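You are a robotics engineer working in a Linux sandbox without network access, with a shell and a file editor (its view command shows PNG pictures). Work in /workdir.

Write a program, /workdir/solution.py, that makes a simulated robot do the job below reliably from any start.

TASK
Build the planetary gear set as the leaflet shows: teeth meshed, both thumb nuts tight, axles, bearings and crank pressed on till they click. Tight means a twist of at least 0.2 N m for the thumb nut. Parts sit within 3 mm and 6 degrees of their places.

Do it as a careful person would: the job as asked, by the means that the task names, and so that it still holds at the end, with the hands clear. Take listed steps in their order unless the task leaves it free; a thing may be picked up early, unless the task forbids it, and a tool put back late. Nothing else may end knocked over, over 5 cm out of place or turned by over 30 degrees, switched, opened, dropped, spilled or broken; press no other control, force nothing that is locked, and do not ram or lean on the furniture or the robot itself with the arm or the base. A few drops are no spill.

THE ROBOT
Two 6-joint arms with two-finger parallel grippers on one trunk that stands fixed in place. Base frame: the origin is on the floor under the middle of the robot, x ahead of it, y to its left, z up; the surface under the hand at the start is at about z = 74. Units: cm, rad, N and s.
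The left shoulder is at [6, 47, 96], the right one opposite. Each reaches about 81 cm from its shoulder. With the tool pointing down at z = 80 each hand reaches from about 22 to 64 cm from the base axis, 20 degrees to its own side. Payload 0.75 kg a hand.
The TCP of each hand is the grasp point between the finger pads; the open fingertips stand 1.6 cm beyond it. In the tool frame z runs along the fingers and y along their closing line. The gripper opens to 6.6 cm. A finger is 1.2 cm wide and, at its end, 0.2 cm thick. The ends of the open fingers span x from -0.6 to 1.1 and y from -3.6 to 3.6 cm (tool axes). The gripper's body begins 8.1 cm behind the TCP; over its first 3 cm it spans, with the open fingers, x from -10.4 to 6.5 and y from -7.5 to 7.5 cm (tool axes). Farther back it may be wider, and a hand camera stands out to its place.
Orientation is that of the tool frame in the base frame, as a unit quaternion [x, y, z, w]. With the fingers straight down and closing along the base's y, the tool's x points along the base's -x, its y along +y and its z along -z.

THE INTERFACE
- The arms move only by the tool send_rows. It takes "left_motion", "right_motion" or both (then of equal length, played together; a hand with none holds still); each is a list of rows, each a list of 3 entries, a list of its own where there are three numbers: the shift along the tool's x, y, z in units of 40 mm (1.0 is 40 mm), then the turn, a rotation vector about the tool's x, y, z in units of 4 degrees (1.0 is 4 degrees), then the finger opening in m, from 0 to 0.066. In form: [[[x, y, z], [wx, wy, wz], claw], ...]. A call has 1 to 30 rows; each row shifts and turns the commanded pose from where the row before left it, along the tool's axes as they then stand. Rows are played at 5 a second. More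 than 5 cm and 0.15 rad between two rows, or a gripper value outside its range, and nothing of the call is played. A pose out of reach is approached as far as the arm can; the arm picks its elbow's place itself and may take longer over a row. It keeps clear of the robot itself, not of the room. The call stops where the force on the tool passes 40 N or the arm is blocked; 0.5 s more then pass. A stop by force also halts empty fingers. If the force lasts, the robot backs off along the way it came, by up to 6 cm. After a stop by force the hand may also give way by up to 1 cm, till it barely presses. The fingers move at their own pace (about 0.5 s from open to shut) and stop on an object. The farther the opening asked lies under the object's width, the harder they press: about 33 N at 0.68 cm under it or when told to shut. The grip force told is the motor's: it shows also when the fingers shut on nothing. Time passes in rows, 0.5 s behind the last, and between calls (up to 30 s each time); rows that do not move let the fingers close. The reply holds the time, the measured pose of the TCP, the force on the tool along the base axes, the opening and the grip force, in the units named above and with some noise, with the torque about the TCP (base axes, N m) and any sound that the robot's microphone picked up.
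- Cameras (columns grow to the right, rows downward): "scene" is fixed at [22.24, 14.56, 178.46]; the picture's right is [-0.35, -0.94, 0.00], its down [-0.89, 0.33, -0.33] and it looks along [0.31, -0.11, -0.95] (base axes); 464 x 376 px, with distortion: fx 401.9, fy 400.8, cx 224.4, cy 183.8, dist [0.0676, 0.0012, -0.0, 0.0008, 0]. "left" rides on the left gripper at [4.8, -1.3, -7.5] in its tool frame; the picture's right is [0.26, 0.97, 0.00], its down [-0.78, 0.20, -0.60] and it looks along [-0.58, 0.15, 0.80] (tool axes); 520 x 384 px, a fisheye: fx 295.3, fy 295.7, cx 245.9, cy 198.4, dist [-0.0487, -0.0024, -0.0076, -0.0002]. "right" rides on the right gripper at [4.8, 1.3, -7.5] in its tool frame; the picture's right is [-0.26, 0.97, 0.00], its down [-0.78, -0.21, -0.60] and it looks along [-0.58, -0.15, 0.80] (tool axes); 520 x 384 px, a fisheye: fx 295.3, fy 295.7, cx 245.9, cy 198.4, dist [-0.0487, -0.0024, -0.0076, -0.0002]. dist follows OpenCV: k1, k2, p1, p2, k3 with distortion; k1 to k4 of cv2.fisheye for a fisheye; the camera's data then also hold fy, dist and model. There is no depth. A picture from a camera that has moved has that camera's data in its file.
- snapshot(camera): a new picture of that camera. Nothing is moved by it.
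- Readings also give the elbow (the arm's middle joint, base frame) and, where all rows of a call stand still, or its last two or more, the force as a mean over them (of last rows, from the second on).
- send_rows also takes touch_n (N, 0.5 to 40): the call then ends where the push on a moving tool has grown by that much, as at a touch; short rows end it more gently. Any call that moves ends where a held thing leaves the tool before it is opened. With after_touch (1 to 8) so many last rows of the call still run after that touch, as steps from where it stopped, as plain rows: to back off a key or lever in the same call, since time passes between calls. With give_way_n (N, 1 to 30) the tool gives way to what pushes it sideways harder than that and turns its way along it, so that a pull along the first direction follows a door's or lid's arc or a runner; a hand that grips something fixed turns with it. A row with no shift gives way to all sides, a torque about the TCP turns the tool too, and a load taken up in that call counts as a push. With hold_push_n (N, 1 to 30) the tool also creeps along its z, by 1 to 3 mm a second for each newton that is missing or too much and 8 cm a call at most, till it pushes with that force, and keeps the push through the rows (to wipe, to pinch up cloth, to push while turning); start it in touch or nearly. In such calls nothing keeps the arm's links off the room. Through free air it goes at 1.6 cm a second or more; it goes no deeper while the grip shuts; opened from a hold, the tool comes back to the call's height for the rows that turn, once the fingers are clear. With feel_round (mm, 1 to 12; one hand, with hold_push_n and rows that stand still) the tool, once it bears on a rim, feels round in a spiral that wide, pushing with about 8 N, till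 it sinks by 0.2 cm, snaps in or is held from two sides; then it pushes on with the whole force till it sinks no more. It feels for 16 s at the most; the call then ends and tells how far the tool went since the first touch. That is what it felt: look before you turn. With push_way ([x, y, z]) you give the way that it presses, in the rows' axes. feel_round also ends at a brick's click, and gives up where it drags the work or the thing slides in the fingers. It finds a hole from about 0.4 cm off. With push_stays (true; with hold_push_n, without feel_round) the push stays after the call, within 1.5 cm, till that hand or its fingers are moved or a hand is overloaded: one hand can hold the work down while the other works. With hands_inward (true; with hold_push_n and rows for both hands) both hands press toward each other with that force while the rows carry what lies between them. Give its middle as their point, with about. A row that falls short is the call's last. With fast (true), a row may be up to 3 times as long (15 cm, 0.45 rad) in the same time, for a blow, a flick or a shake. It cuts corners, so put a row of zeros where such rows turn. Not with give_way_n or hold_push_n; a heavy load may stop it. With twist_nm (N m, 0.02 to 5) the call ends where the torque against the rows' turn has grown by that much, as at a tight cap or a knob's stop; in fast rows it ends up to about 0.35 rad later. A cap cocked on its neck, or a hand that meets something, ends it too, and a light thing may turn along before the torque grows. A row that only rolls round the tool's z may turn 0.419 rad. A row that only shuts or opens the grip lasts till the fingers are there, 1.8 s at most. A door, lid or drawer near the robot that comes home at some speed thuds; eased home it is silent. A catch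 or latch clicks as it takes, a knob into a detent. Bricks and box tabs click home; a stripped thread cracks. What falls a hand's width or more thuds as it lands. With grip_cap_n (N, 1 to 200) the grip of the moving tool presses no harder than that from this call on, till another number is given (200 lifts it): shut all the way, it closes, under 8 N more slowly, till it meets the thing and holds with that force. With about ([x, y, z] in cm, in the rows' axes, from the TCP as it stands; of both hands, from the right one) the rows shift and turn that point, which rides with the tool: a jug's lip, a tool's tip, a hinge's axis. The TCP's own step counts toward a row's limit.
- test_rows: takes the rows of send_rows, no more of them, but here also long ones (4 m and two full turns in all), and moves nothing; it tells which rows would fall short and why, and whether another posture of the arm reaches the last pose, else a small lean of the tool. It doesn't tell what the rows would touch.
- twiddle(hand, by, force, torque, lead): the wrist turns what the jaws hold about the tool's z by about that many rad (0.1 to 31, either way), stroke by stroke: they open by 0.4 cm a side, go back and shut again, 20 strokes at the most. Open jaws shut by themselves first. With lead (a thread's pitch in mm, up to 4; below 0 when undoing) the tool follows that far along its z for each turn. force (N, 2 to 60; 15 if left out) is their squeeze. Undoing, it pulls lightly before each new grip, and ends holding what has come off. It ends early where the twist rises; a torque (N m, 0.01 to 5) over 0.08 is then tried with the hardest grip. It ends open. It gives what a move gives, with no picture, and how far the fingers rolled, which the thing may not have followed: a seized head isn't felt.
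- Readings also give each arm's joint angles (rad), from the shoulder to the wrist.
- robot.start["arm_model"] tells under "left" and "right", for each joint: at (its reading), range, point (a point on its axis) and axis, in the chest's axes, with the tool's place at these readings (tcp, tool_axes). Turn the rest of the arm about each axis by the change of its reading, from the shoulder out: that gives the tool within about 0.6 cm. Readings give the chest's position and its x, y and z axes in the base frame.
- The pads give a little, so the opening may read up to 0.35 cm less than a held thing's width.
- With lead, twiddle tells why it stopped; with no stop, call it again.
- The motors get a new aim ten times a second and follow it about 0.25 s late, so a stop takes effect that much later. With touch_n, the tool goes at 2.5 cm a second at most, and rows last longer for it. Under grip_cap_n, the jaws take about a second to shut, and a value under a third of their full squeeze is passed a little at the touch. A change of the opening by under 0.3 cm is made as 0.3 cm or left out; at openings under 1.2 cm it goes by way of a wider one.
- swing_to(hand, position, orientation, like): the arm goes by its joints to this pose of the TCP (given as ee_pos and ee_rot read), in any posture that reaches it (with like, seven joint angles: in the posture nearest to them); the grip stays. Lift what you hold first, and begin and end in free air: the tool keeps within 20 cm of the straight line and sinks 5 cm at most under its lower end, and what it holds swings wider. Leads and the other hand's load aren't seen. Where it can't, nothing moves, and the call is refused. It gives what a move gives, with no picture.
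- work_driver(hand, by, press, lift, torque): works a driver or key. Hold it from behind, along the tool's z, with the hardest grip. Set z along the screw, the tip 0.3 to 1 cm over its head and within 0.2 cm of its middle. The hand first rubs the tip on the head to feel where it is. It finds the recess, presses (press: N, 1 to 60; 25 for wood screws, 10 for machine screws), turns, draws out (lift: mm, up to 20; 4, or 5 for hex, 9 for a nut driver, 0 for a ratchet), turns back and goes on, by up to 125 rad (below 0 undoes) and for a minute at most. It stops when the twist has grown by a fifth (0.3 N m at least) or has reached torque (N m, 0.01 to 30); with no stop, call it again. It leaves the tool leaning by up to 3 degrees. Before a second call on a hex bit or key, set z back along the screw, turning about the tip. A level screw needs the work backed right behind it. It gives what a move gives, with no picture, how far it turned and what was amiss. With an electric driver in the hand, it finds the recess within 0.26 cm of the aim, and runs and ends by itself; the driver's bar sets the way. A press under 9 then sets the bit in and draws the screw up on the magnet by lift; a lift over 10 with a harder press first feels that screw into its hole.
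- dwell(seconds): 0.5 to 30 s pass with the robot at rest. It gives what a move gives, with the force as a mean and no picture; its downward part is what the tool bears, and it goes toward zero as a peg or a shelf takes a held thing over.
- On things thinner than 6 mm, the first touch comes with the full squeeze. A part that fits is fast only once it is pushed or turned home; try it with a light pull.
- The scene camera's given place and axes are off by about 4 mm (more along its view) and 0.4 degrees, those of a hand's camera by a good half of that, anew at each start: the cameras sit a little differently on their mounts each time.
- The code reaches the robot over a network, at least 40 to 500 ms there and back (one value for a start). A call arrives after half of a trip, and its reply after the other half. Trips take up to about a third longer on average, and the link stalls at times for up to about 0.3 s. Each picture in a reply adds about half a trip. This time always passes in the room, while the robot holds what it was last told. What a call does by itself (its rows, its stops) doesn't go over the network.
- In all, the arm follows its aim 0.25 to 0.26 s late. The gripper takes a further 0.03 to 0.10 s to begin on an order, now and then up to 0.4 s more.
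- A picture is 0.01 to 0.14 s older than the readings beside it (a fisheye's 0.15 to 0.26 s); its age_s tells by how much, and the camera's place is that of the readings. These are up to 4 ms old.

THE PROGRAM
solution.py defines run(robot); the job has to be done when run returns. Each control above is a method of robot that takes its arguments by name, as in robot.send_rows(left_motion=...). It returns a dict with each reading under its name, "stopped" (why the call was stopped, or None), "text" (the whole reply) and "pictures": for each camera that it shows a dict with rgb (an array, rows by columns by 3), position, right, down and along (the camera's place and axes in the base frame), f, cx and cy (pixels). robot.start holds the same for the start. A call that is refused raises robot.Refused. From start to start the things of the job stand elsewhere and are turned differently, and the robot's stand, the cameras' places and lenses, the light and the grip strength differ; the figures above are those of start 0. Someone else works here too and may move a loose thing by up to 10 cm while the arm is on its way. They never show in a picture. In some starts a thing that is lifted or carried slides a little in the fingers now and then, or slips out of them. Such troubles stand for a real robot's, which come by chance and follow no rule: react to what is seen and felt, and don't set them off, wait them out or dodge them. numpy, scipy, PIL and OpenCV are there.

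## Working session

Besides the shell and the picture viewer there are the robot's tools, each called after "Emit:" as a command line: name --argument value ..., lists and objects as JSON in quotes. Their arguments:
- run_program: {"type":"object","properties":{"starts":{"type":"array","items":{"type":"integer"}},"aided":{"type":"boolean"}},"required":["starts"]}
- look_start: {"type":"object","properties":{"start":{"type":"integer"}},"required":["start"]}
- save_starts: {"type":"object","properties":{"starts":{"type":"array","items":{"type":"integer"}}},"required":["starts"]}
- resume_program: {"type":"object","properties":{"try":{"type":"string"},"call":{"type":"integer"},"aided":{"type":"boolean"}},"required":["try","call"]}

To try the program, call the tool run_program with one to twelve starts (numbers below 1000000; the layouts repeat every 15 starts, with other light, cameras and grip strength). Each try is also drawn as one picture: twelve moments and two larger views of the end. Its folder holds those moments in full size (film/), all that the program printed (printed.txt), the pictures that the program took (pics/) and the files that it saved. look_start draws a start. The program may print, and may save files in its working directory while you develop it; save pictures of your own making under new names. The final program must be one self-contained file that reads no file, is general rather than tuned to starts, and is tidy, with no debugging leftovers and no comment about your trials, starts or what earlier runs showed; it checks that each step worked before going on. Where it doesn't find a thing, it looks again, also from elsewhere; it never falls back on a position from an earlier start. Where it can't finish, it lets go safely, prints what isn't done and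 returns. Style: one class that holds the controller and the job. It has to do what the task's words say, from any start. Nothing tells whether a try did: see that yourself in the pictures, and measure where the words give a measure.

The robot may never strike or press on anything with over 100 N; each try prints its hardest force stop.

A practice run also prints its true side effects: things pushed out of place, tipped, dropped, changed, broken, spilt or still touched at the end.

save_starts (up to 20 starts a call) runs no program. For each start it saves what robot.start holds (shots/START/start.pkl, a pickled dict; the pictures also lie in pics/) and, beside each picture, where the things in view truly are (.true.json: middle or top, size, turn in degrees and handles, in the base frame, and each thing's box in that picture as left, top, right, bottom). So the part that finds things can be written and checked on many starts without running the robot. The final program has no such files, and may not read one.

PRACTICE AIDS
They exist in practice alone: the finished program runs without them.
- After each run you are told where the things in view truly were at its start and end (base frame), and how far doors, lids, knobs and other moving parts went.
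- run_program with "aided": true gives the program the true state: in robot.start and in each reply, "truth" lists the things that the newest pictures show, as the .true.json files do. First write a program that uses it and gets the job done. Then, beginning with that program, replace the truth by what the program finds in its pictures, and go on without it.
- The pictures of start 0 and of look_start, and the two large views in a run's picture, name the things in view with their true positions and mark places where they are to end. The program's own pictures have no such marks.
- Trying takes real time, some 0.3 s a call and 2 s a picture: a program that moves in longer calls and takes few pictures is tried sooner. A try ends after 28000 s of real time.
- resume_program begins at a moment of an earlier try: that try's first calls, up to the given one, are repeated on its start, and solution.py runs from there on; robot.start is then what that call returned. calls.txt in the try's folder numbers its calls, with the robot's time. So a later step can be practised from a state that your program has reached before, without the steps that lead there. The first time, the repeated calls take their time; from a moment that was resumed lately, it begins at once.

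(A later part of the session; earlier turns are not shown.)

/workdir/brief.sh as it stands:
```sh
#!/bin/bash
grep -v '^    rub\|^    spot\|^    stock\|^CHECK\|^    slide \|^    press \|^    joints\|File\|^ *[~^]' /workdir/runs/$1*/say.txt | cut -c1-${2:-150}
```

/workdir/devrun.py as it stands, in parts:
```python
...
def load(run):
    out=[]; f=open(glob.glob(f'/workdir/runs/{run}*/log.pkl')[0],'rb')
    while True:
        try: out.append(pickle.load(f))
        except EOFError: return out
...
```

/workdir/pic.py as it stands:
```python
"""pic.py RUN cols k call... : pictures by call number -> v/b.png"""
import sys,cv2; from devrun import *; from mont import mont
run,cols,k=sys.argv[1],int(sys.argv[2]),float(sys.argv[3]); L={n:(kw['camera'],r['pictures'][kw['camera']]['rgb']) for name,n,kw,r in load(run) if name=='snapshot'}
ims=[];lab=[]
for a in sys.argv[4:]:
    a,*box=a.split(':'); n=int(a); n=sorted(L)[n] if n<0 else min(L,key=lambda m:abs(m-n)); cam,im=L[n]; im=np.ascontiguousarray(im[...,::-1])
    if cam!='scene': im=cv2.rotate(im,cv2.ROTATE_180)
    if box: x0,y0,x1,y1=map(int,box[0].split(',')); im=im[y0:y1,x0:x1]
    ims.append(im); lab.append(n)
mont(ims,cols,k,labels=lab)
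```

Emit:
run_program --starts '[2,4,6,7,8,9,10,11,12,13,14,20]'

```text
start 2: the program ran to its end; ended at 2054 s after 1090 calls; force stops 0; side effects: none; picture: runs/038_start2/film.png
truly, at the start (base frame, cm): gear set base middle [50.0, -13.8, 77.9], turned -110.0 degrees; planet gear middle [37.4, 21.2, 75.3], turned -95.0 degrees; planet gear middle [45.0, 30.6, 75.3], turned -100.0 degrees; planet gear middle [47.0, 20.1, 75.3], turned -78.0 degrees; planet gear middle [52.9, 29.1, 75.3], turned -85.0 degrees; ring gear middle [49.7, 7.8, 74.7], turned -100.0 degrees; sun gear middle [61.5, -37.0, 78.5], turned -102.0 degrees; bridge bar middle [64.1, 15.4, 74.5], turned -81.0 degrees; spacer sleeve middle [63.4, -18.9, 75.7], turned -90.0 degrees; spacer sleeve middle [52.9, -38.1, 75.7], turned -95.0 degrees; shaft collar middle [46.3, -31.9, 74.5], turned -112.0 degrees; planet axle middle [66.3, -36.5, 76.3], turned -102.0 degrees; planet axle middle [65.4, -40.6, 76.3], turned -102.0 degrees; planet axle middle [64.6, -44.7, 76.3], turned -102.0 degrees; planet axle middle [63.8, -48.8, 76.3], turned -102.0 degrees; ball bearing middle [60.3, -42.9, 76.5], turned -102.0 degrees
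truly, at the end (base frame, cm): gear set base middle [46.3, -16.6, 77.9], turned -104.0 degrees; planet gear middle [45.5, -20.1, 77.2], turned -155.0 degrees; planet gear middle [49.8, -17.5, 77.2], turned 175.0 degrees; planet gear middle [47.2, -13.1, 77.2], turned -124.0 degrees; planet gear middle [42.8, -15.7, 77.2], turned -155.0 degrees; ring gear middle [46.3, -16.7, 76.5], turned -171.0 degrees; sun gear middle [46.4, -16.6, 79.0], turned -84.0 degrees; bridge bar middle [46.4, -16.6, 79.7], turned 76.0 degrees; spacer sleeve middle [44.3, -24.3, 77.5], turned -80.0 degrees; planet axle middle [42.8, -15.7, 76.7], turned -70.0 degrees; thumb nut middle [48.3, -8.8, 80.9], turned -124.0 degrees; thumb nut middle [44.3, -24.3, 80.9], turned 107.0 degrees; crank wheel middle [46.4, -16.6, 82.7], turned -55.0 degrees; crank grip middle [47.3, -18.0, 84.5], turned -53.0 degrees; axle holder middle [61.8, -42.3, 75.3], turned -104.0 degrees
DONE 1090 2461

start 4: the program ran to its end; ended at 2085 s after 1302 calls; force stops 0; side effects: none; picture: runs/038_start4/film.png
truly, at the start (base frame, cm): gear set base middle [62.6, -7.3, 77.9], turned -72.0 degrees; planet gear middle [46.7, 24.9, 75.3], turned -102.0 degrees; planet gear middle [46.6, 35.0, 75.3], turned -56.0 degrees; planet gear middle [57.9, 24.9, 75.3], turned -68.0 degrees; planet gear middle [57.8, 33.1, 75.3], turned -70.0 degrees; ring gear middle [51.6, 13.7, 74.7], turned -94.0 degrees; sun gear middle [62.0, -30.4, 78.5], turned -65.0 degrees; bridge bar middle [67.8, 17.8, 74.5], turned -101.0 degrees; spacer sleeve middle [51.8, -25.3, 75.7], turned -102.0 degrees; spacer sleeve middle [54.5, -33.5, 75.7], turned -120.0 degrees; shaft collar middle [44.5,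 -32.4, 74.5], turned -103.0 degrees; planet axle middle [65.6, -27.1, 76.3], turned -65.0 degrees; planet axle middle [67.3, -30.9, 76.3], turned -65.0 degrees; planet axle middle [69.1, -34.7, 76.3], turned -65.0 degrees; planet axle middle [70.9, -38.6, 76.3], turned -65.0 degrees; ball bearing middle [64.6, -35.9, 76.5], turned -65.0 degrees
truly, at the end (base frame, cm): gear set base middle [52.3, -17.0, 77.9], turned -61.0 degrees; planet gear middle [54.0, -20.2, 77.2], turned -162.0 degrees; planet gear middle [55.4, -15.3, 77.2], turned -102.0 degrees; planet gear middle [50.5, -13.9, 77.2], turned -74.0 degrees; planet gear middle [49.1, -18.8, 77.2], turned -135.0 degrees; ring gear middle [52.4, -17.0, 76.5], turned -115.0 degrees; sun gear middle [52.3, -17.1, 79.1], turned -49.0 degrees; bridge bar middle [52.3, -17.1, 79.7], turned 119.0 degrees; spacer sleeve middle [56.1, -24.0, 77.5], turned -116.0 degrees; spacer sleeve middle [48.3, -10.1, 77.5], turned -91.0 degrees; thumb nut middle [48.4, -10.1, 80.9], turned -95.0 degrees; ball bearing middle [52.3, -17.1, 80.0], turned -44.0 degrees; thumb nut middle [56.2, -24.0, 80.9], turned 174.0 degrees; crank wheel middle [52.3, -17.1, 82.7], turned -40.0 degrees; crank grip middle [53.7, -18.2, 84.5], turned -72.0 degrees; axle holder middle [65.3, -34.0, 75.3], turned -66.0 degrees
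DONE 1302 2607

start 6: the program ran to its end; ended at 510 s after 280 calls; force stops 0; side effects: none; picture: runs/038_start6/film.png
truly, at the start (base frame, cm): gear set base middle [56.0, -9.3, 77.9], turned -85.0 degrees; planet gear middle [47.0, 26.0, 75.3], turned -57.0 degrees; planet gear middle [46.5, 33.0, 75.3], turned -84.0 degrees; planet gear middle [59.3, 25.6, 75.3], turned -62.0 degrees; planet gear middle [69.6, 31.9, 75.3], turned -88.0 degrees; ring gear middle [51.4, 13.3, 74.7], turned -97.0 degrees; sun gear middle [63.6, -31.4, 78.5], turned -101.0 degrees; bridge bar middle [68.3, 12.9, 74.5], turned -78.0 degrees; spacer sleeve middle [43.2, -19.3, 75.7], turned -68.0 degrees; spacer sleeve middle [48.5, -32.5, 75.7], turned -99.0 degrees; shaft collar middle [51.1, -40.9, 74.5], turned -105.0 degrees; planet axle middle [68.4, -30.8, 76.3], turned -101.0 degrees; planet axle middle [67.6, -35.0, 76.3], turned -101.0 degrees; planet axle middle [66.8, -39.1, 76.3], turned -101.0 degrees; planet axle middle [66.0, -43.2, 76.3], turned -101.0 degrees; ball bearing middle [62.4, -37.3, 76.5], turned -101.0 degrees
truly, at the end (base frame, cm): gear set base middle [50.9, -14.9, 77.9], turned -58.0 degrees; planet gear middle [47.0, 26.0, 75.3], turned -57.0 degrees; planet gear middle [46.5, 33.0, 75.3], turned -84.0 degrees; planet gear middle [59.3, 25.6, 75.3], turned -62.0 degrees; planet gear middle [69.6, 31.9, 75.3], turned -88.0 degrees; ring gear middle [51.4, 13.3, 74.7], turned -97.0 degrees; sun gear middle [63.3, -31.5, 78.5], turned -102.0 degrees; bridge bar middle [68.3, 12.9, 74.5], turned -78.0 degrees; spacer sleeve middle [48.5, -32.5, 75.7], turned -99.0 degrees; shaft collar middle [51.1, -40.9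, 74.5], turned -105.0 degrees; planet axle middle [68.1, -31.0, 76.3], turned -102.0 degrees; planet axle middle [53.9, -13.0, 76.8], turned -113.0 degrees; planet axle middle [49.0, -11.9, 76.7], turned -65.0 degrees; planet axle middle [52.8, -18.0, 76.7], turned -93.0 degrees; ball bearing middle [62.0, -37.4, 76.5], turned -102.0 degrees; thumb nut middle [54.4, -32.4, 74.7], turned -107.0 degrees
FAILED 3 TypeError("'NoneType' object is not subscriptable") 278 396

start 7: the program ran to its end; ended at 449 s after 293 calls; force stops 0; side effects: none; picture: runs/038_start7/film.png
truly, at the start (base frame, cm): gear set base middle [59.0, -9.5, 77.9], turned -85.0 degrees; planet gear middle [43.9, 22.9, 75.3], turned -106.0 degrees; planet gear middle [45.0, 36.5, 75.3], turned -71.0 degrees; planet gear middle [52.7, 24.0, 75.3], turned -68.0 degrees; planet gear middle [65.1, 37.3, 75.3], turned -36.0 degrees; ring gear middle [49.5, 10.9, 74.7], turned -92.0 degrees; sun gear middle [66.4, -29.6, 78.5], turned -106.0 degrees; bridge bar middle [65.6, 16.1, 74.5], turned -107.0 degrees; spacer sleeve middle [49.0, -24.3, 75.7], turned -69.0 degrees; spacer sleeve middle [43.9, -23.1, 75.7], turned -56.0 degrees; shaft collar middle [52.1, -34.1, 74.5], turned -113.0 degrees; planet axle middle [71.3, -29.4, 76.3], turned -106.0 degrees; planet axle middle [70.1, -33.5, 76.3], turned -106.0 degrees; planet axle middle [69.0, -37.5, 76.3], turned -106.0 degrees; planet axle middle [67.9, -41.6, 76.3], turned -106.0 degrees; ball bearing middle [64.8, -35.4, 76.5], turned -106.0 degrees
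truly, at the end (base frame, cm): gear set base middle [52.4, -16.3, 77.9], turned -54.0 degrees; planet gear middle [43.9, 22.9, 75.3], turned -106.0 degrees; planet gear middle [45.0, 36.5, 75.3], turned -71.0 degrees; planet gear middle [52.7, 24.0, 75.3], turned -68.0 degrees; planet gear middle [65.1, 37.3, 75.3], turned -36.0 degrees; ring gear middle [49.5, 10.9, 74.7], turned -92.0 degrees; sun gear middle [66.4, -29.6, 78.5], turned -107.0 degrees; bridge bar middle [65.6, 16.1, 74.5], turned -107.0 degrees; spacer sleeve middle [47.7, -36.6, 75.7], turned -91.0 degrees; spacer sleeve middle [43.9, -23.1, 75.7], turned -56.0 degrees; shaft collar middle [52.1, -34.1, 74.5], turned -113.0 degrees; planet axle middle [71.2, -29.5, 76.3], turned -107.0 degrees; planet axle middle [55.4, -14.2, 76.8], turned -129.0 degrees; planet axle middle [50.3, -13.4, 76.7], turned -60.0 degrees; planet axle middle [54.6, -19.2, 76.7], turned -79.0 degrees; ball bearing middle [64.7, -35.3, 76.5], turned -107.0 degrees
FAILED 3 TypeError("'NoneType' object is not subscriptable") 291 356

start 8: the program ran to its end; ended at 1680 s after 1116 calls; force stops 0; side effects: none; picture: runs/038_start8/film.png
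truly, at the start (base frame, cm): gear set base middle [61.8, -7.3, 77.9], turned -96.0 degrees; planet gear middle [46.9, 25.1, 75.3], turned -89.0 degrees; planet gear middle [44.5, 31.9, 75.3], turned -106.0 degrees; planet gear middle [56.9, 26.7, 75.3], turned -88.0 degrees; planet gear middle [52.4, 35.6, 75.3], turned -54.0 degrees; ring gear middle [51.3, 13.2, 74.7], turned -105.0 degrees; sun gear middle [64.9, -29.4, 78.5], turned -87.0 degrees; bridge bar middle [65.7, 17.5, 74.5], turned -79.0 degrees; spacer sleeve middle [58.5, -25.0, 75.7], turned -65.0 degrees; spacer sleeve middle [52.3, -34.0, 75.7], turned -78.0 degrees; shaft collar middle [58.9, -35.5, 74.5], turned -126.0 degrees; planet axle middle [69.5, -27.6, 76.3], turned -87.0 degrees; planet axle middle [69.7, -31.8, 76.3], turned -87.0 degrees; planet axle middle [69.9, -36.0, 76.3], turned -87.0 degrees; planet axle middle [70.1, -40.2, 76.3], turned -87.0 degrees; ball bearing middle [65.2, -35.3, 76.5], turned -87.0 degrees
truly, at the end (base frame, cm): gear set base middle [45.3, -15.9, 77.9], turned -106.0 degrees; planet gear middle [44.3, -19.4, 77.2], turned -132.0 degrees; planet gear middle [46.2, -12.5, 77.2], turned 164.0 degrees; planet gear middle [48.7, -16.9, 77.2], turned -167.0 degrees; planet gear middle [41.8, -15.0, 77.2], turned -132.0 degrees; ring gear middle [45.4, -16.0, 76.5], turned -115.0 degrees; sun gear middle [45.3, -15.9, 79.0], turned -107.0 degrees; bridge bar middle [45.3, -15.9, 79.7], turned 74.0 degrees; shaft collar middle [58.9, -35.5, 74.5], turned -126.0 degrees; planet axle middle [41.8, -15.0, 76.7], turned -37.0 degrees; planet axle middle [48.7, -16.9, 76.7], turned -122.0 degrees; ball bearing middle [45.3, -15.9, 80.0], turned -75.0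 degrees; thumb nut middle [43.1, -23.6, 80.9], turned 117.0 degrees; thumb nut middle [47.4, -8.2, 80.9], turned -147.0 degrees; crank wheel middle [46.9, -44.6, 75.2], turned -82.0 degrees; crank grip middle [53.9, -47.2, 75.4], turned -100.0 degrees
FAILED 16 RuntimeError("the base plate isn't where it was") 1114 1957

start 9: the program ran to its end; ended at 1900 s after 1248 calls; force stops 0; side effects: none; picture: runs/038_start9/film.png
truly, at the start (base frame, cm): gear set base middle [60.4, -7.6, 77.9], turned -70.0 degrees; planet gear middle [44.4, 25.5, 75.3], turned -69.0 degrees; planet gear middle [46.7, 33.3, 75.3], turned -91.0 degrees; planet gear middle [56.0, 26.3, 75.3], turned -81.0 degrees; planet gear middle [63.5, 37.9, 75.3], turned -96.0 degrees; ring gear middle [51.3, 14.1, 74.7], turned -90.0 degrees; sun gear middle [63.5, -32.7, 78.5], turned -73.0 degrees; bridge bar middle [70.5, 18.9, 74.5], turned -105.0 degrees; spacer sleeve middle [54.7, -24.7, 75.7], turned -94.0 degrees; spacer sleeve middle [58.7, -24.3, 75.7], turned -74.0 degrees; shaft collar middle [55.7, -41.6, 74.5], turned -55.0 degrees; planet axle middle [67.5, -30.0, 76.3], turned -73.0 degrees; planet axle middle [68.7, -34.0, 76.3], turned -73.0 degrees; planet axle middle [69.9, -38.0, 76.3], turned -73.0 degrees; planet axle middle [71.1, -42.0, 76.3], turned -73.0 degrees; ball bearing middle [65.3, -38.5, 76.5], turned -73.0 degrees
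truly, at the end (base frame, cm): gear set base middle [49.6, -14.6, 77.9], turned -65.0 degrees; planet gear middle [51.1, -17.8, 77.2], turned -25.0 degrees; planet gear middle [52.8, -13.1, 77.2], turned -116.0 degrees; planet gear middle [48.0, -11.3, 77.2], turned -84.0 degrees; planet gear middle [46.3, -16.1, 77.2], turned -143.0 degrees; ring gear middle [49.6, -14.7, 76.5], turned -131.0 degrees; sun gear middle [49.5, -14.6, 79.0], turned -14.0 degrees; bridge bar middle [49.6, -14.5, 79.7], turned 115.0 degrees; spacer sleeve middle [53.0, -21.8, 77.5], turned -89.0 degrees; spacer sleeve middle [46.1, -7.3, 77.5], turned -40.0 degrees; shaft collar middle [49.6, -14.6, 80.9], turned -30.0 degrees; thumb nut middle [52.9, -21.8, 80.9], turned 144.0 degrees; ball bearing middle [49.6, -14.5, 80.0], turned -43.0 degrees; thumb nut middle [46.2, -7.3, 80.9], turned -102.0 degrees; crank wheel middle [49.5, -14.6, 82.7], turned -47.0 degrees; crank grip middle [50.7, -15.8, 84.5], turned -86.0 degrees
Trying again: the crank slipped out of the fingers.
DONE 1248 2113

start 10: the program ran to its end; ended at 2472 s after 1286 calls; force stops 0; side effects: none; picture: runs/038_start10/film.png
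truly, at the start (base frame, cm): gear set base middle [54.4, -9.2, 77.9], turned -99.0 degrees; planet gear middle [48.1, 25.4, 75.3], turned -103.0 degrees; planet gear middle [48.4, 33.8, 75.3], turned -99.0 degrees; planet gear middle [58.3, 26.5, 75.3], turned -106.0 degrees; planet gear middle [57.7, 37.6, 75.3], turned -94.0 degrees; ring gear middle [50.1, 13.7, 74.7], turned -87.0 degrees; sun gear middle [62.5, -32.1, 78.5], turned -68.0 degrees; bridge bar middle [69.4, 20.2, 74.5], turned -85.0 degrees; spacer sleeve middle [47.1, -24.8, 75.7], turned -72.0 degrees; spacer sleeve middle [53.5, -33.3, 75.7], turned -71.0 degrees; shaft collar middle [48.9, -29.9, 74.5], turned -72.0 degrees; planet axle middle [66.2, -28.9, 76.3], turned -68.0 degrees; planet axle middle [67.8, -32.8, 76.3], turned -68.0 degrees; planet axle middle [69.4, -36.7, 76.3], turned -68.0 degrees; planet axle middle [71.0, -40.6, 76.3], turned -68.0 degrees; ball bearing middle [64.8, -37.6, 76.5], turned -68.0 degrees
truly, at the end (base frame, cm): gear set base middle [48.3, -15.6, 77.9], turned -77.0 degrees; planet gear middle [49.1, -19.1, 77.2], turned -174.0 degrees; planet gear middle [51.8, -14.8, 77.2], turned -145.0 degrees; planet gear middle [47.6, -12.1, 77.2], turned -146.0 degrees; planet gear middle [44.8, -16.4, 77.2], turned -115.0 degrees; ring gear middle [48.4, -15.6, 76.5], turned -20.0 degrees; sun gear middle [48.3, -15.5, 79.0], turned -37.0 degrees; bridge bar middle [48.3, -15.5, 79.7], turned 103.0 degrees; spacer sleeve middle [50.1, -23.4, 77.5], turned -75.0 degrees; spacer sleeve middle [46.5, -7.8, 77.5], turned -41.0 degrees; thumb nut middle [46.5, -7.8, 80.9], turned -85.0 degrees; ball bearing middle [48.3, -15.5, 80.0], turned -32.0 degrees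; thumb nut middle [50.1, -23.4, 80.9], turned -150.0 degrees; crank wheel middle [48.3, -15.5, 82.7], turned -77.0 degrees; crank grip middle [48.7, -17.2, 84.5], turned -83.0 degrees; axle holder middle [65.5, -35.8, 75.3], turned -69.0 degrees
DONE 1286 2878

start 11: the program ran to its end; ended at 564 s after 373 calls; force stops 0; side effects: none; picture: runs/038_start11/film.png
truly, at the start (base frame, cm): gear set base middle [59.9, -7.8, 77.9], turned -81.0 degrees; planet gear middle [48.6, 26.3, 75.3], turned -96.0 degrees; planet gear middle [46.8, 34.3, 75.3], turned -110.0 degrees; planet gear middle [60.8, 22.3, 75.3], turned -79.0 degrees; planet gear middle [60.4, 31.9, 75.3], turned -66.0 degrees; ring gear middle [49.3, 14.0, 74.7], turned -95.0 degrees; sun gear middle [65.0, -25.0, 78.5], turned -103.0 degrees; bridge bar middle [68.6, 15.9, 74.5], turned -92.0 degrees; spacer sleeve middle [42.6, -21.9, 75.7], turned -88.0 degrees; spacer sleeve middle [45.8, -26.2, 75.7], turned -122.0 degrees; shaft collar middle [63.4, -42.7, 74.5], turned -79.0 degrees; planet axle middle [69.8, -24.5, 76.3], turned -103.0 degrees; planet axle middle [68.9, -28.6, 76.3], turned -103.0 degrees; planet axle middle [68.0, -32.7, 76.3], turned -103.0 degrees; planet axle middle [67.0, -36.8, 76.3], turned -103.0 degrees; ball bearing middle [63.7, -30.8, 76.5], turned -103.0 degrees
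truly, at the end (base frame, cm): gear set base middle [48.6, -19.1, 77.9], turned -97.0 degrees; planet gear middle [48.6, 26.3, 75.3], turned -96.0 degrees; planet gear middle [46.8, 34.3, 75.3], turned -110.0 degrees; planet gear middle [60.8, 22.3, 75.3], turned -79.0 degrees; planet gear middle [60.4, 31.9, 75.3], turned -66.0 degrees; ring gear middle [49.3, 14.0, 74.7], turned -95.0 degrees; sun gear middle [64.9, -25.0, 78.5], turned -104.0 degrees; bridge bar middle [68.6, 15.9, 74.5], turned -92.0 degrees; spacer sleeve middle [54.6, -34.0, 75.7], turned -114.0 degrees; spacer sleeve middle [50.5, -39.1, 75.7], turned -139.0 degrees; shaft collar middle [63.4, -42.7, 74.5], turned -79.0 degrees; planet axle middle [69.8, -24.7, 76.3], turned -105.0 degrees; planet axle middle [52.1, -19.5, 76.7], turned -121.0 degrees; planet axle middle [49.0, -15.5, 76.7], turned -101.0 degrees; planet axle middle [48.1, -22.7, 76.7], turned -129.0 degrees; ball bearing middle [63.5, -30.8, 76.5], turned -104.0 degrees
Trying again: the axle isn't where it was.
Trying again: the axle isn't where it was.
Trying again: the axle isn't where it was.
Trying again: the axle isn't where it was.
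Trying again: the axle isn't where it was.
FAILED 4 RuntimeError("the axle can't be handled") 371 445

start 12: the program ran to its end; ended at 1200 s after 752 calls; force stops 0; side effects: none; picture: runs/038_start12/film.png
truly, at the start (base frame, cm): gear set base middle [62.9, -8.4, 77.9], turned -116.0 degrees; planet gear middle [43.3, 27.4, 75.3], turned -102.0 degrees; planet gear middle [46.5, 34.4, 75.3], turned -60.0 degrees; planet gear middle [55.5, 24.1, 75.3], turned -90.0 degrees; planet gear middle [61.9, 35.3, 75.3], turned -46.0 degrees; ring gear middle [48.3, 12.9, 74.7], turned -96.0 degrees; sun gear middle [62.8, -32.2, 78.5], turned -67.0 degrees; bridge bar middle [70.5, 15.8, 74.5], turned -73.0 degrees; spacer sleeve middle [54.0, -24.7, 75.7], turned -77.0 degrees; spacer sleeve middle [53.9, -32.4, 75.7], turned -96.0 degrees; shaft collar middle [50.4, -32.2, 74.5], turned -99.0 degrees; planet axle middle [66.5, -29.0, 76.3], turned -67.0 degrees; planet axle middle [68.1, -32.9, 76.3], turned -67.0 degrees; planet axle middle [69.7, -36.8, 76.3], turned -67.0 degrees; planet axle middle [71.3, -40.7, 76.3], turned -67.0 degrees; ball bearing middle [65.1, -37.7, 76.5], turned -67.0 degrees
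truly, at the end (base frame, cm): gear set base middle [46.5, -18.0, 77.9], turned -92.0 degrees; planet gear middle [46.3, -21.6, 77.2], turned -107.0 degrees; planet gear middle [50.1, -18.1, 77.2], turned -108.0 degrees; planet gear middle [46.6, -14.4, 77.2], turned -137.0 degrees; planet gear middle [42.9, -17.8, 77.2], turned -75.0 degrees; ring gear middle [46.5, -18.0, 76.5], turned -47.0 degrees; sun gear middle [46.5, -18.0, 79.0], turned -48.0 degrees; bridge bar middle [70.5, 15.8, 74.5], turned -73.0 degrees; spacer sleeve middle [46.9, -10.0, 77.5], turned -65.0 degrees; spacer sleeve middle [46.2, -26.0, 77.5], turned -87.0 degrees; shaft collar middle [50.4, -32.2, 74.5], turned -99.0 degrees; planet axle middle [42.9, -17.8, 76.7], turned 6.0 degrees; thumb nut middle [42.1, -38.0, 74.7], turned -107.0 degrees; ball bearing middle [66.4, -42.5, 76.5], turned -66.0 degrees; thumb nut middle [43.0, -31.4, 74.7], turned -103.0 degrees; crank wheel middle [49.6, -44.4, 75.2], turned -55.0 degrees
Trying again: the nut isn't where it was.
FAILED 13 RuntimeError('a pose is out of reach') 750 1002

start 13: the program ran to its end; ended at 1792 s after 1229 calls; force stops 0; side effects: none; picture: runs/038_start13/film.png
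truly, at the start (base frame, cm): gear set base middle [55.8, -9.5, 77.9], turned -120.0 degrees; planet gear middle [47.3, 25.4, 75.3], turned -105.0 degrees; planet gear middle [46.0, 35.3, 75.3], turned -116.0 degrees; planet gear middle [60.5, 25.7, 75.3], turned -82.0 degrees; planet gear middle [69.7, 33.8, 75.3], turned -62.0 degrees; ring gear middle [50.6, 13.4, 74.7], turned -98.0 degrees; sun gear middle [62.0, -28.1, 78.5], turned -94.0 degrees; bridge bar middle [67.1, 18.2, 74.5], turned -83.0 degrees; spacer sleeve middle [53.5, -24.9, 75.7], turned -72.0 degrees; spacer sleeve middle [48.5, -24.2, 75.7], turned -105.0 degrees; shaft collar middle [52.1, -42.3, 74.5], turned -84.0 degrees; planet axle middle [66.6, -26.9, 76.3], turned -94.0 degrees; planet axle middle [66.4, -31.1, 76.3], turned -94.0 degrees; planet axle middle [66.1, -35.3, 76.3], turned -94.0 degrees; planet axle middle [65.9, -39.5, 76.3], turned -94.0 degrees; ball bearing middle [61.6, -34.1, 76.5], turned -94.0 degrees
truly, at the end (base frame, cm): gear set base middle [49.0, -24.6, 77.9], turned -113.0 degrees; planet gear middle [47.6, -27.9, 77.2], turned -126.0 degrees; planet gear middle [52.3, -26.0, 77.2], turned 144.0 degrees; planet gear middle [50.3, -21.3, 77.2], turned -126.0 degrees; planet gear middle [45.6, -23.2, 77.2], turned -155.0 degrees; ring gear middle [49.0, -24.7, 76.5], turned -66.0 degrees; sun gear middle [49.0, -24.6, 79.0], turned -128.0 degrees; bridge bar middle [49.0, -24.6, 79.7], turned 67.0 degrees; spacer sleeve middle [52.1, -17.2, 77.5], turned -66.0 degrees; spacer sleeve middle [45.8, -32.0, 77.5], turned -88.0 degrees; ball bearing middle [49.0, -24.6, 80.0], turned -80.0 degrees; thumb nut middle [45.8, -31.9, 80.9], turned -171.0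 degrees; thumb nut middle [52.1, -17.2, 80.9], turned -106.0 degrees; crank wheel middle [49.0, -24.6, 82.7], turned -79.0 degrees; crank grip middle [49.3, -26.3, 84.5], turned -43.0 degrees; axle holder middle [63.2, -33.3, 75.3], turned -93.0 degrees
Trying again: the nut isn't where it was.
DONE 1229 2228

start 14: the program ran to its end; ended at 588 s after 394 calls; force stops 0; side effects: none; picture: runs/038_start14/film.png
truly, at the start (base frame, cm): gear set base middle [62.1, -8.7, 77.9], turned -99.0 degrees; planet gear middle [47.0, 25.5, 75.3], turned -84.0 degrees; planet gear middle [48.0, 37.6, 75.3], turned -83.0 degrees; planet gear middle [64.5, 29.5, 75.3], turned -58.0 degrees; planet gear middle [61.1, 36.7, 75.3], turned -94.0 degrees; ring gear middle [55.3, 11.7, 74.7], turned -95.0 degrees; sun gear middle [64.5, -30.5, 78.5], turned -107.0 degrees; bridge bar middle [69.4, 15.5, 74.5], turned -99.0 degrees; spacer sleeve middle [42.8, -12.9, 75.7], turned -128.0 degrees; spacer sleeve middle [46.4, -28.0, 75.7], turned -112.0 degrees; shaft collar middle [45.7, -33.1, 74.5], turned -96.0 degrees; planet axle middle [69.4, -30.3, 76.3], turned -107.0 degrees; planet axle middle [68.1, -34.4, 76.3], turned -107.0 degrees; planet axle middle [66.9, -38.4, 76.3], turned -107.0 degrees; planet axle middle [65.7, -42.4, 76.3], turned -107.0 degrees; ball bearing middle [62.8, -36.2, 76.5], turned -107.0 degrees
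truly, at the end (base frame, cm): gear set base middle [48.2, -19.5, 77.9], turned -99.0 degrees; planet gear middle [47.0, 25.5, 75.3], turned -84.0 degrees; planet gear middle [48.0, 37.6, 75.3], turned -83.0 degrees; planet gear middle [64.5, 29.5, 75.3], turned -58.0 degrees; planet gear middle [61.1, 36.7, 75.3], turned -94.0 degrees; ring gear middle [55.3, 11.7, 74.7], turned -95.0 degrees; sun gear middle [64.4, -30.4, 78.5], turned -109.0 degrees; bridge bar middle [69.4, 15.5, 74.5], turned -99.0 degrees; spacer sleeve middle [41.1, -12.8, 75.7], turned -122.0 degrees; shaft collar middle [45.7, -33.1, 74.5], turned -96.0 degrees; planet axle middle [69.2, -30.5, 76.3], turned -109.0 degrees; planet axle middle [51.8, -20.1, 76.7], turned -142.0 degrees; planet axle middle [48.8, -16.0, 76.7], turned -75.0 degrees; planet axle middle [47.6, -23.1, 76.7], turned -33.0 degrees; ball bearing middle [62.5, -36.1, 76.5], turned -109.0 degrees; thumb nut middle [52.8, -44.3, 74.7], turned -102.0 degrees
Trying again: the axle isn't where it was.
Trying again: the axle isn't where it was.
Trying again: the axle isn't where it was.
Trying again: the axle isn't where it was.
Trying again: the axle isn't where it was.
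FAILED 4 RuntimeError("the axle can't be handled") 392 471

start 20: the program ran to its end; ended at 1222 s after 669 calls; force stops 0; side effects: pg planet2 is still touched; picture: runs/038_start20/film.png
truly, at the start (base frame, cm): gear set base middle [57.0, -7.3, 77.9], turned -87.0 degrees; planet gear middle [48.6, 26.4, 75.3], turned -91.0 degrees; planet gear middle [46.9, 35.1, 75.3], turned -102.0 degrees; planet gear middle [59.2, 24.9, 75.3], turned -96.0 degrees; planet gear middle [60.8, 33.6, 75.3], turned -53.0 degrees; ring gear middle [52.0, 12.2, 74.7], turned -97.0 degrees; sun gear middle [62.8, -34.5, 78.5], turned -75.0 degrees; bridge bar middle [65.1, 15.4, 74.5], turned -88.0 degrees; spacer sleeve middle [45.7, -15.0, 75.7], turned -90.0 degrees; spacer sleeve middle [57.4, -24.8, 75.7], turned -111.0 degrees; shaft collar middle [48.1, -37.0, 74.5], turned -64.0 degrees; planet axle middle [66.9, -31.8, 76.3], turned -75.0 degrees; planet axle middle [68.0, -35.9, 76.3], turned -75.0 degrees; thumb nut middle [44.5, -21.6, 74.7], turned -120.0 degrees; ball bearing middle [65.7, -45.1, 76.5], turned -75.0 degrees; thumb nut middle [51.2, -27.3, 74.7], turned -83.0 degrees
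truly, at the end (base frame, cm): gear set base middle [48.1, -19.7, 77.9], turned -100.0 degrees; planet gear middle [47.5, -23.3, 77.2], turned -105.0 degrees; planet gear middle [46.9, 35.1, 75.3], turned -102.0 degrees; planet gear middle [48.6, -16.3, 81.1], turned -112.0 degrees; planet gear middle [60.8, 33.6, 75.3], turned -53.0 degrees; ring gear middle [48.2, -20.1, 76.5], turned -73.0 degrees; sun gear middle [62.4, -34.5, 78.5], turned -76.0 degrees; bridge bar middle [65.1, 15.4, 74.5], turned -88.0 degrees; spacer sleeve middle [56.3, -42.3, 75.7], turned 175.0 degrees; shaft collar middle [48.1, -37.0, 74.5], turned -64.0 degrees; planet axle middle [47.5, -23.3, 76.7], turned -107.0 degrees; planet axle middle [48.7, -16.2, 76.7], turned -26.0 degrees; planet axle middle [51.6, -20.4, 76.7], turned -28.0 degrees; planet axle middle [44.5, -19.1, 76.7], turned -84.0 degrees; ball bearing middle [48.1, -19.7, 75.6], turned -48.0 degrees; thumb nut middle [41.4, -37.4, 74.7], turned -144.0 degrees
Trying again: the sleeve slipped out of the fingers.
FAILED 7 RuntimeError("the planet doesn't go onto its seat") 667 1053
```

```bash
cd /workdir; for s in 6 7; do echo == $s; tail -22 runs/038_start$s/say.txt | cut -c1-160; done; echo == 11; ./brief.sh 038_start11 | tail -12; grep 'spot axle' runs/038_start11/say.txt | tail -14
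```

```text
== 6
  File "/workdir/job.py", line 18, in drive
    else: b.do_step(*STEPS[k]); checkpoint(b,str(k))
          ~~~~~~~~~^^^^^^^^^^^
  File "/workdir/gear.py", line 1738, in do_step
    self.persist(self.install, part, seat, mouth)
    ~~~~~~~~~~~~^^^^^^^^^^^^^^^^^^^^^^^^^^^^^^^^^
  File "/workdir/gear.py", line 1728, in persist
    return action(part, *arguments)
  File "/workdir/gear.py", line 1697, in install
    self.press_on(part, seat, clicks)
    ~~~~~~~~~~~~~^^^^^^^^^^^^^^^^^^^^
  File "/workdir/gear.py", line 1636, in press_on
    self.travel(hand, raised(tool, over))
                      ~~~~~~^^^^^^^^^^^^
  File "/workdir/gear.py", line 83, in raised
    return shifted(frame, height * UP)
  File "/workdir/gear.py", line 79, in shifted
    return pose(frame[:3, 3] + by, frame[:3, :3])
                ~~~~~^^^^^^^
TypeError: 'NoneType' object is not subscriptable

FAILED 3 TypeError("'NoneType' object is not subscriptable")
== 7
  File "/workdir/job.py", line 18, in drive
    else: b.do_step(*STEPS[k]); checkpoint(b,str(k))
          ~~~~~~~~~^^^^^^^^^^^
  File "/workdir/gear.py", line 1738, in do_step
    self.persist(self.install, part, seat, mouth)
    ~~~~~~~~~~~~^^^^^^^^^^^^^^^^^^^^^^^^^^^^^^^^^
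  File "/workdir/gear.py", line 1728, in persist
    return action(part, *arguments)
  File "/workdir/gear.py", line 1697, in install
    self.press_on(part, seat, clicks)
    ~~~~~~~~~~~~~^^^^^^^^^^^^^^^^^^^^
  File "/workdir/gear.py", line 1636, in press_on
    self.travel(hand, raised(tool, over))
                      ~~~~~~^^^^^^^^^^^^
  File "/workdir/gear.py", line 83, in raised
    return shifted(frame, height * UP)
  File "/workdir/gear.py", line 79, in shifted
    return pose(frame[:3, 3] + by, frame[:3, :3])
                ~~~~~^^^^^^^
TypeError: 'NoneType' object is not subscriptable

FAILED 3 TypeError("'NoneType' object is not subscriptable")
== 11
    MISHAP the axle isn't where it was 
    fetch axle 5.29 
    MISHAP the axle isn't where it was 
    fetch axle 5.29 
    MISHAP the axle isn't where it was 
Traceback (most recent call last):
RuntimeError: the axle can't be handled

FAILED 4 RuntimeError("the axle can't be handled")
    spot axle 0.72 29 [ 2.2  0.3 -1.7] [ 0.2 -0.2  0. ] 
    spot axle 0.85 34 [-5.6 -1.5  0.7] [-0.2  0.1  0. ] 
    spot axle 0.82 33 [ 2.4  0.3 -1.6] [ 0.2 -0.2  0. ] 
    spot axle 0.82 33 [-1.9 -2.5 -0.4] [-0.2 -0.2 -0. ] 
    spot axle 0.88 35 [ 1.   0.6 -0.4] [ 0.3 -0.   0. ] 
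    spot axle 0.52 21 [ 0.9 -3.1  0.6] [ 0.2  0.1 -0. ] 
    spot axle 0.8 32 [ 0.2 -3.   0. ] [ 0.1 -0.  -0. ] 
    spot axle 0.45 18 [0.5 0.2 0.4] [ 0.6  0.  -0. ] 
    spot axle 0.92 37 [-0.3 -0.  -0.1] [ 0.1 -0.  -0. ] 
    spot axle 0.52 21 [ 1.  -0.3  0.3] [ 0.1 -0.  -0. ] 
    spot axle 0.85 34 [ 0.6 -0.1 -0.2] [-0.1 -0.2  0. ] 
    spot axle 0.48 19 [1.2 0.1 0.2] [ 0.4  0.  -0. ] 
    spot axle 0.8 32 [-0.1  0.3 -0. ] [ 0. -0.  0.] 
    spot axle 0.5 20 [ 2.7 -0.5 -1.1] [ 0.4 -0.2  0. ] 
```

```bash
cd /workdir && python3 - <<'EOF'
from devrun import *
for s in (11,14):
    L=load(f'038_start{s}/'[:-1]+'')
    print(s,[n for name,n,kw,r in L if name=='snapshot'][-16:])
EOF
ls -d runs/038_start1*; grep -n 'spot axle' runs/038_start14/say.txt | tail -11; grep -B3 -A25 '===== 3 ' runs/038_start6/say.txt | cut -c1-150 | head -34
```

```text
11 [272, 288, 303, 308, 316, 335, 340, 344, 349, 353, 358, 362, 367, 371, 372, 373]
14 [317, 336, 341, 346, 350, 355, 360, 364, 369, 374, 378, 383, 388, 392, 393, 394]
runs/038_start10
runs/038_start11
runs/038_start12
runs/038_start13
runs/038_start14
300:    spot axle 0.88 35 [-1.3  0.3 -0.2] [ 0.  -0.1 -0. ] 
302:    spot axle 0.6 24 [ 2.4  0.5 -1. ] [ 0.4 -0.2 -0. ] 
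303:    spot axle 0.0 0 [0. 0. 0.] [-0. -0. -0.] 
308:    spot axle 0.92 37 [-2.3 -0.3  0.2] [-0.1  0.1  0. ] 
310:    spot axle 0.72 29 [-0.6  0.2  2.6] [-0.1  0.6 -0. ] 
311:    spot axle 0.0 0 [0. 0. 0.] [ 0.  0. -0.] 
316:    spot axle 0.88 35 [-1.  -0.9 -0. ] [-0.3 -0.   0. ] 
318:    spot axle 0.62 25 [ 1.7  0.4 -0.6] [ 0.1 -0.1 -0. ] 
319:    spot axle 0.0 0 [0. 0. 0.] [-0. -0. -0.] 
324:    spot axle 0.88 35 [-1.2  0.  -0.2] [-0.  -0.2  0. ] 
326:    spot axle 0.55 22 [6.9 0.  0.5] [ 0.1 -0.   0. ] 
    press 20 74.53 [ 2.9  1.9 15.2] 3 heard: snap
    OFF axle None 
CHECKPOINT 2 233
===== 3 axle 233 325
    fetch axle 6.09 
    spot axle 0.72 29 [-0.3  0.4  1.5] [-0.1  0.3  0. ] 
    spot axle 0.85 34 [ 1.7  0.3 -1.4] [ 0.2 -0.1  0. ] 
    gripped axle [0.2 0.1 0.5] 0.64 24.0 
    spot plate 0.76 151 [-0.2 -0.2 -0. ] [-0.  -0.3  0.2] [0.1 0.1 0.1] 
    held axle 0.71 35 [-0.4 -0.3 -0.1] [-0.8  0.7 -0. ] 0.7 37 [-1.2 -0.6  2.5] [-1.   3.8  0. ] 
    rub [-0.6  0.2  7.4] [0.  0.4 0.1] [0.  0.5 0.8] 
    rub [-0.3 -0.5  2.5] [ 0.1  0.4 -0.3] [0.4 0.6 1. ] 
    rub [-0.8  0.  -0.9] [0.1 0.3 0.1] [-0.1 -0.3  2.6] 
    rub [ 1.2  0.1 -1.7] [ 0.3 -0.1 -0. ] [0.6 0.4 1.3] 
    rub [ 1.1  0.4 -1.8] [0.3 0.  0.2] [ 0.2 -0.9  4.1] 
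    rub [ 0.9  0.3 -1.7] [ 0.4  0.2 -0.3] [0.5 1.3 3.6] 
    rub [ 0.1  0.2 -1.9] [-0.1  0.3  0.4] [0.9 0.7 4.4] 
    rub [ 0.2  0.2 -2. ] [ 0.2  0.5 -0.1] [0.7 0.7 6.5] 
    rub [ 0.1  0.2 -2. ] [0.  0.4 0.1] [2.  2.5 5.6] 
    rub [ 0.2  0.2 -2. ] [ 0.2  0.5 -0. ] [2.4 3.  6.5] 
    rub [ 0.4  0.3 -2.2] [0.1 0.3 0.6] [0.4 1.6 5.7] 
    rub [-0.2  0.3 -2.2] [ 0.2  0.6 -0.1] [2.8 2.9 7.3] 
    rub [-0.2  0.4 -2.2] [ 0.1  0.4 -0. ] [2.8 2.4 4.3] 
    rub [-1.3  0.2 -2. ] [-0.1  0.9 -0.4] [0.1 1.3 4.4] 
    rub [-1.5  0.4 -5.6] [-0.1  0.7  0.4] [2.  2.3 3.1] 
    entered axle True 
    slide [0.5 0.2 4.1] [-2.2 -2.   7.7] 
    slide [0.6 0.5 3.2] [2.1 1.9 3.5] 
    slide [0.7 0.5 3.1] [-6.  -4.2  5.1] 
```

```bash
cd /workdir && python3 pic.py 038_start14 3 1 346 350 355 360 364 369 && cp v/b.png v/a.png && python3 pic.py 038_start11 3 1 335 340 344
```

```text
(no output)
```

View /workdir/v/a.png

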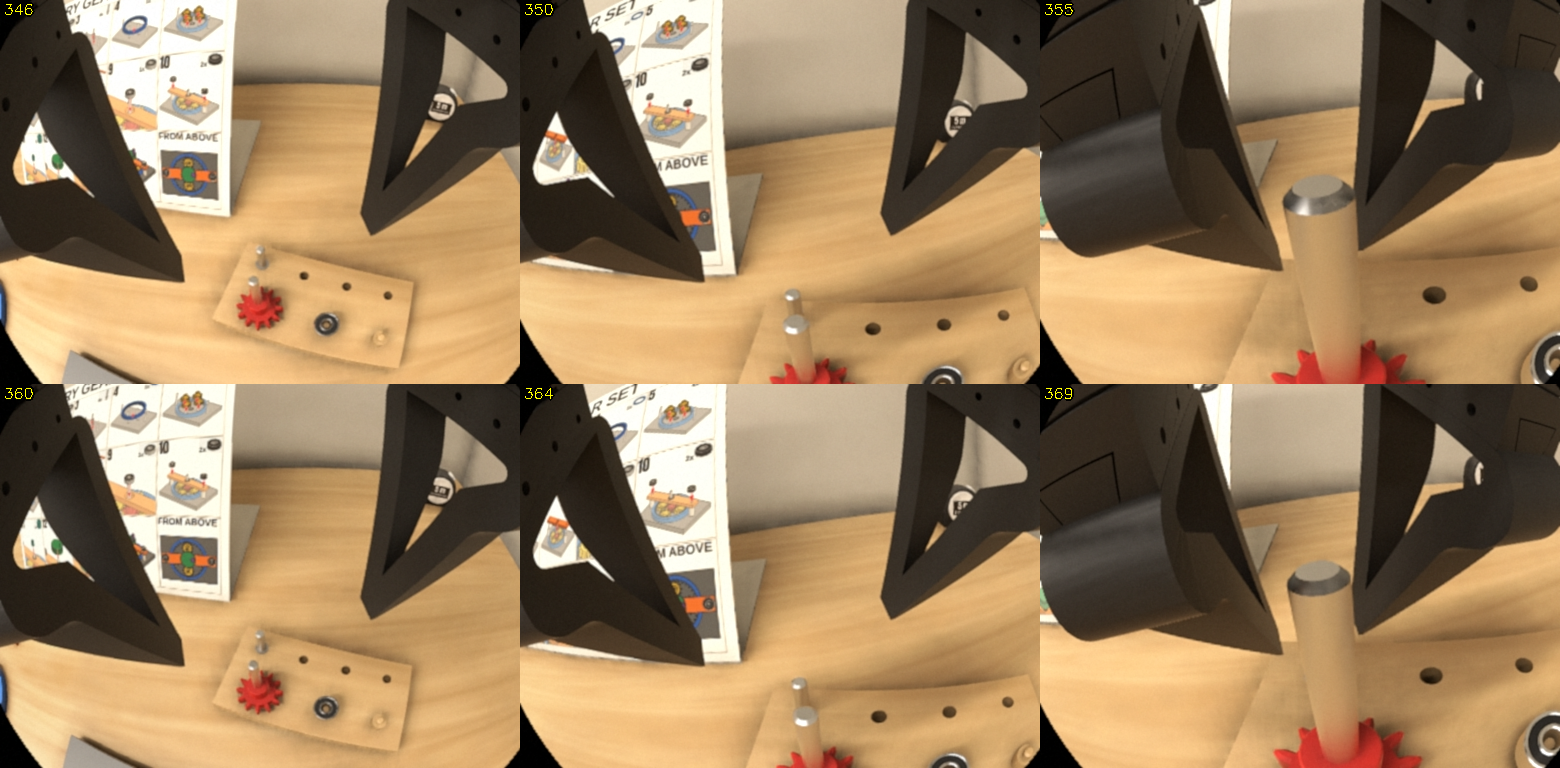

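```bash
cd /workdir && echo == 12; grep -A30 '===== 13' runs/038_start12/say.txt | grep -v '^ *[~^]' | cut -c1-140| tail -16; echo == 8; grep -A200 '===== 16' runs/038_start8/say.txt | grep -v '^ *[~^]\|stroke\|rub' | cut -c1-140 | head -24; grep 'spot plate' runs/038_start8/say.txt | tail -12 | cut -c1-100; python3 pic.py 038_start8 3 1 -6 -5 -4 -3 -2 -1
```

```text
== 12
    self.persist(self.install, part, seat, mouth)
  File "/workdir/gear.py", line 1728, in persist
    return action(part, *arguments)
  File "/workdir/gear.py", line 1684, in install
    held = self.fetch(part, self.plate.frame @ pose(lowest))
  File "/workdir/gear.py", line 1526, in fetch
    self.draw_nearer("left", part)
  File "/workdir/gear.py", line 1375, in draw_nearer
    self.travel(hand, shifted(hook(part.frame[:3, 3] + 0.5 * UP), (above - 0.5) * UP - back))
  File "/workdir/gear.py", line 1250, in travel
    self.go(hand, goal, pace=2.5)
  File "/workdir/gear.py", line 873, in go
    raise RuntimeError("a pose is out of reach")
RuntimeError: a pose is out of reach

FAILED 13 RuntimeError('a pose is out of reach')
== 8
===== 16 nut 1029 1664
    fetch nut 7.09 
    spot nut 0.92 74 [ 0.8 -0.3 -1. ] [ 0.1 -0.   0.2] 
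    spot nut 0.74 59 [ 0.2  0.7 -1.2] [ 0.  -0.  -0.5] 
    gripped nut [ 1.2  0.3 -0.6] 2.57 0.0 
    spot plate 0.84 170 [ 0.6  0.5 -0.8] [-0.1 -0.5 -0.4] [0.2 0.2 0.4] 
    held nut 0.96 54 [ 0.1 -0.3 -0.3] [ 0.3  0.2 -1.6] 0.95 52 [ 0.1 -0.2 -0.4] [ 0.2  0.4 -1.4] 
    entered nut True 
    slide [-0.4 -0.4 -0.9] [-1.3 -2.2  3.5] 
    slid -0.09 
    STOPPED stopped in row 11 (right hand): the torque grew by the amount asked; the commanded pose is now the measured one stopped in row 1
    tight 19.0 [-5.  -3.5  8.9] 
    tight 22.0 [-3.5 -3.7  9.1] 
    tight 27.0 [-4.  -3.2  8.5] 
    tight 29.0 [ 0.7 -0.1 12.1] 
    tight 35.0 [-1.   1.  12.4] 
    tight 42.0 [ 1.1  0.6 12. ] 
    spot plate 0.2 48 [ 0.4 -2.7  0.2] [-0.7 -0.1 -1.3] [0.4 0.3 0.6] 
    spot plate 0.35 85 [-10.4   9.5   0.3] [ 1.7  1.7 -2.3] [0.3 0.3 0.5] 
    spot plate 0.35 84 [-10.8  10.6  -0.3] [ 2.7  2.2 -3.2] [0.3 0.3 0.6] 
Traceback (most recent call last):
  File "/workdir/job.py", line 18, in drive
    else: b.do_step(*STEPS[k]); checkpoint(b,str(k))
  File "/workdir/gear.py", line 1738, in do_step
    spot plate 0.76 219 [ 0.1 -0.1 -0.3] [ 0.1 -0.5  0. ] [0.2 0.2 0.4] 
```

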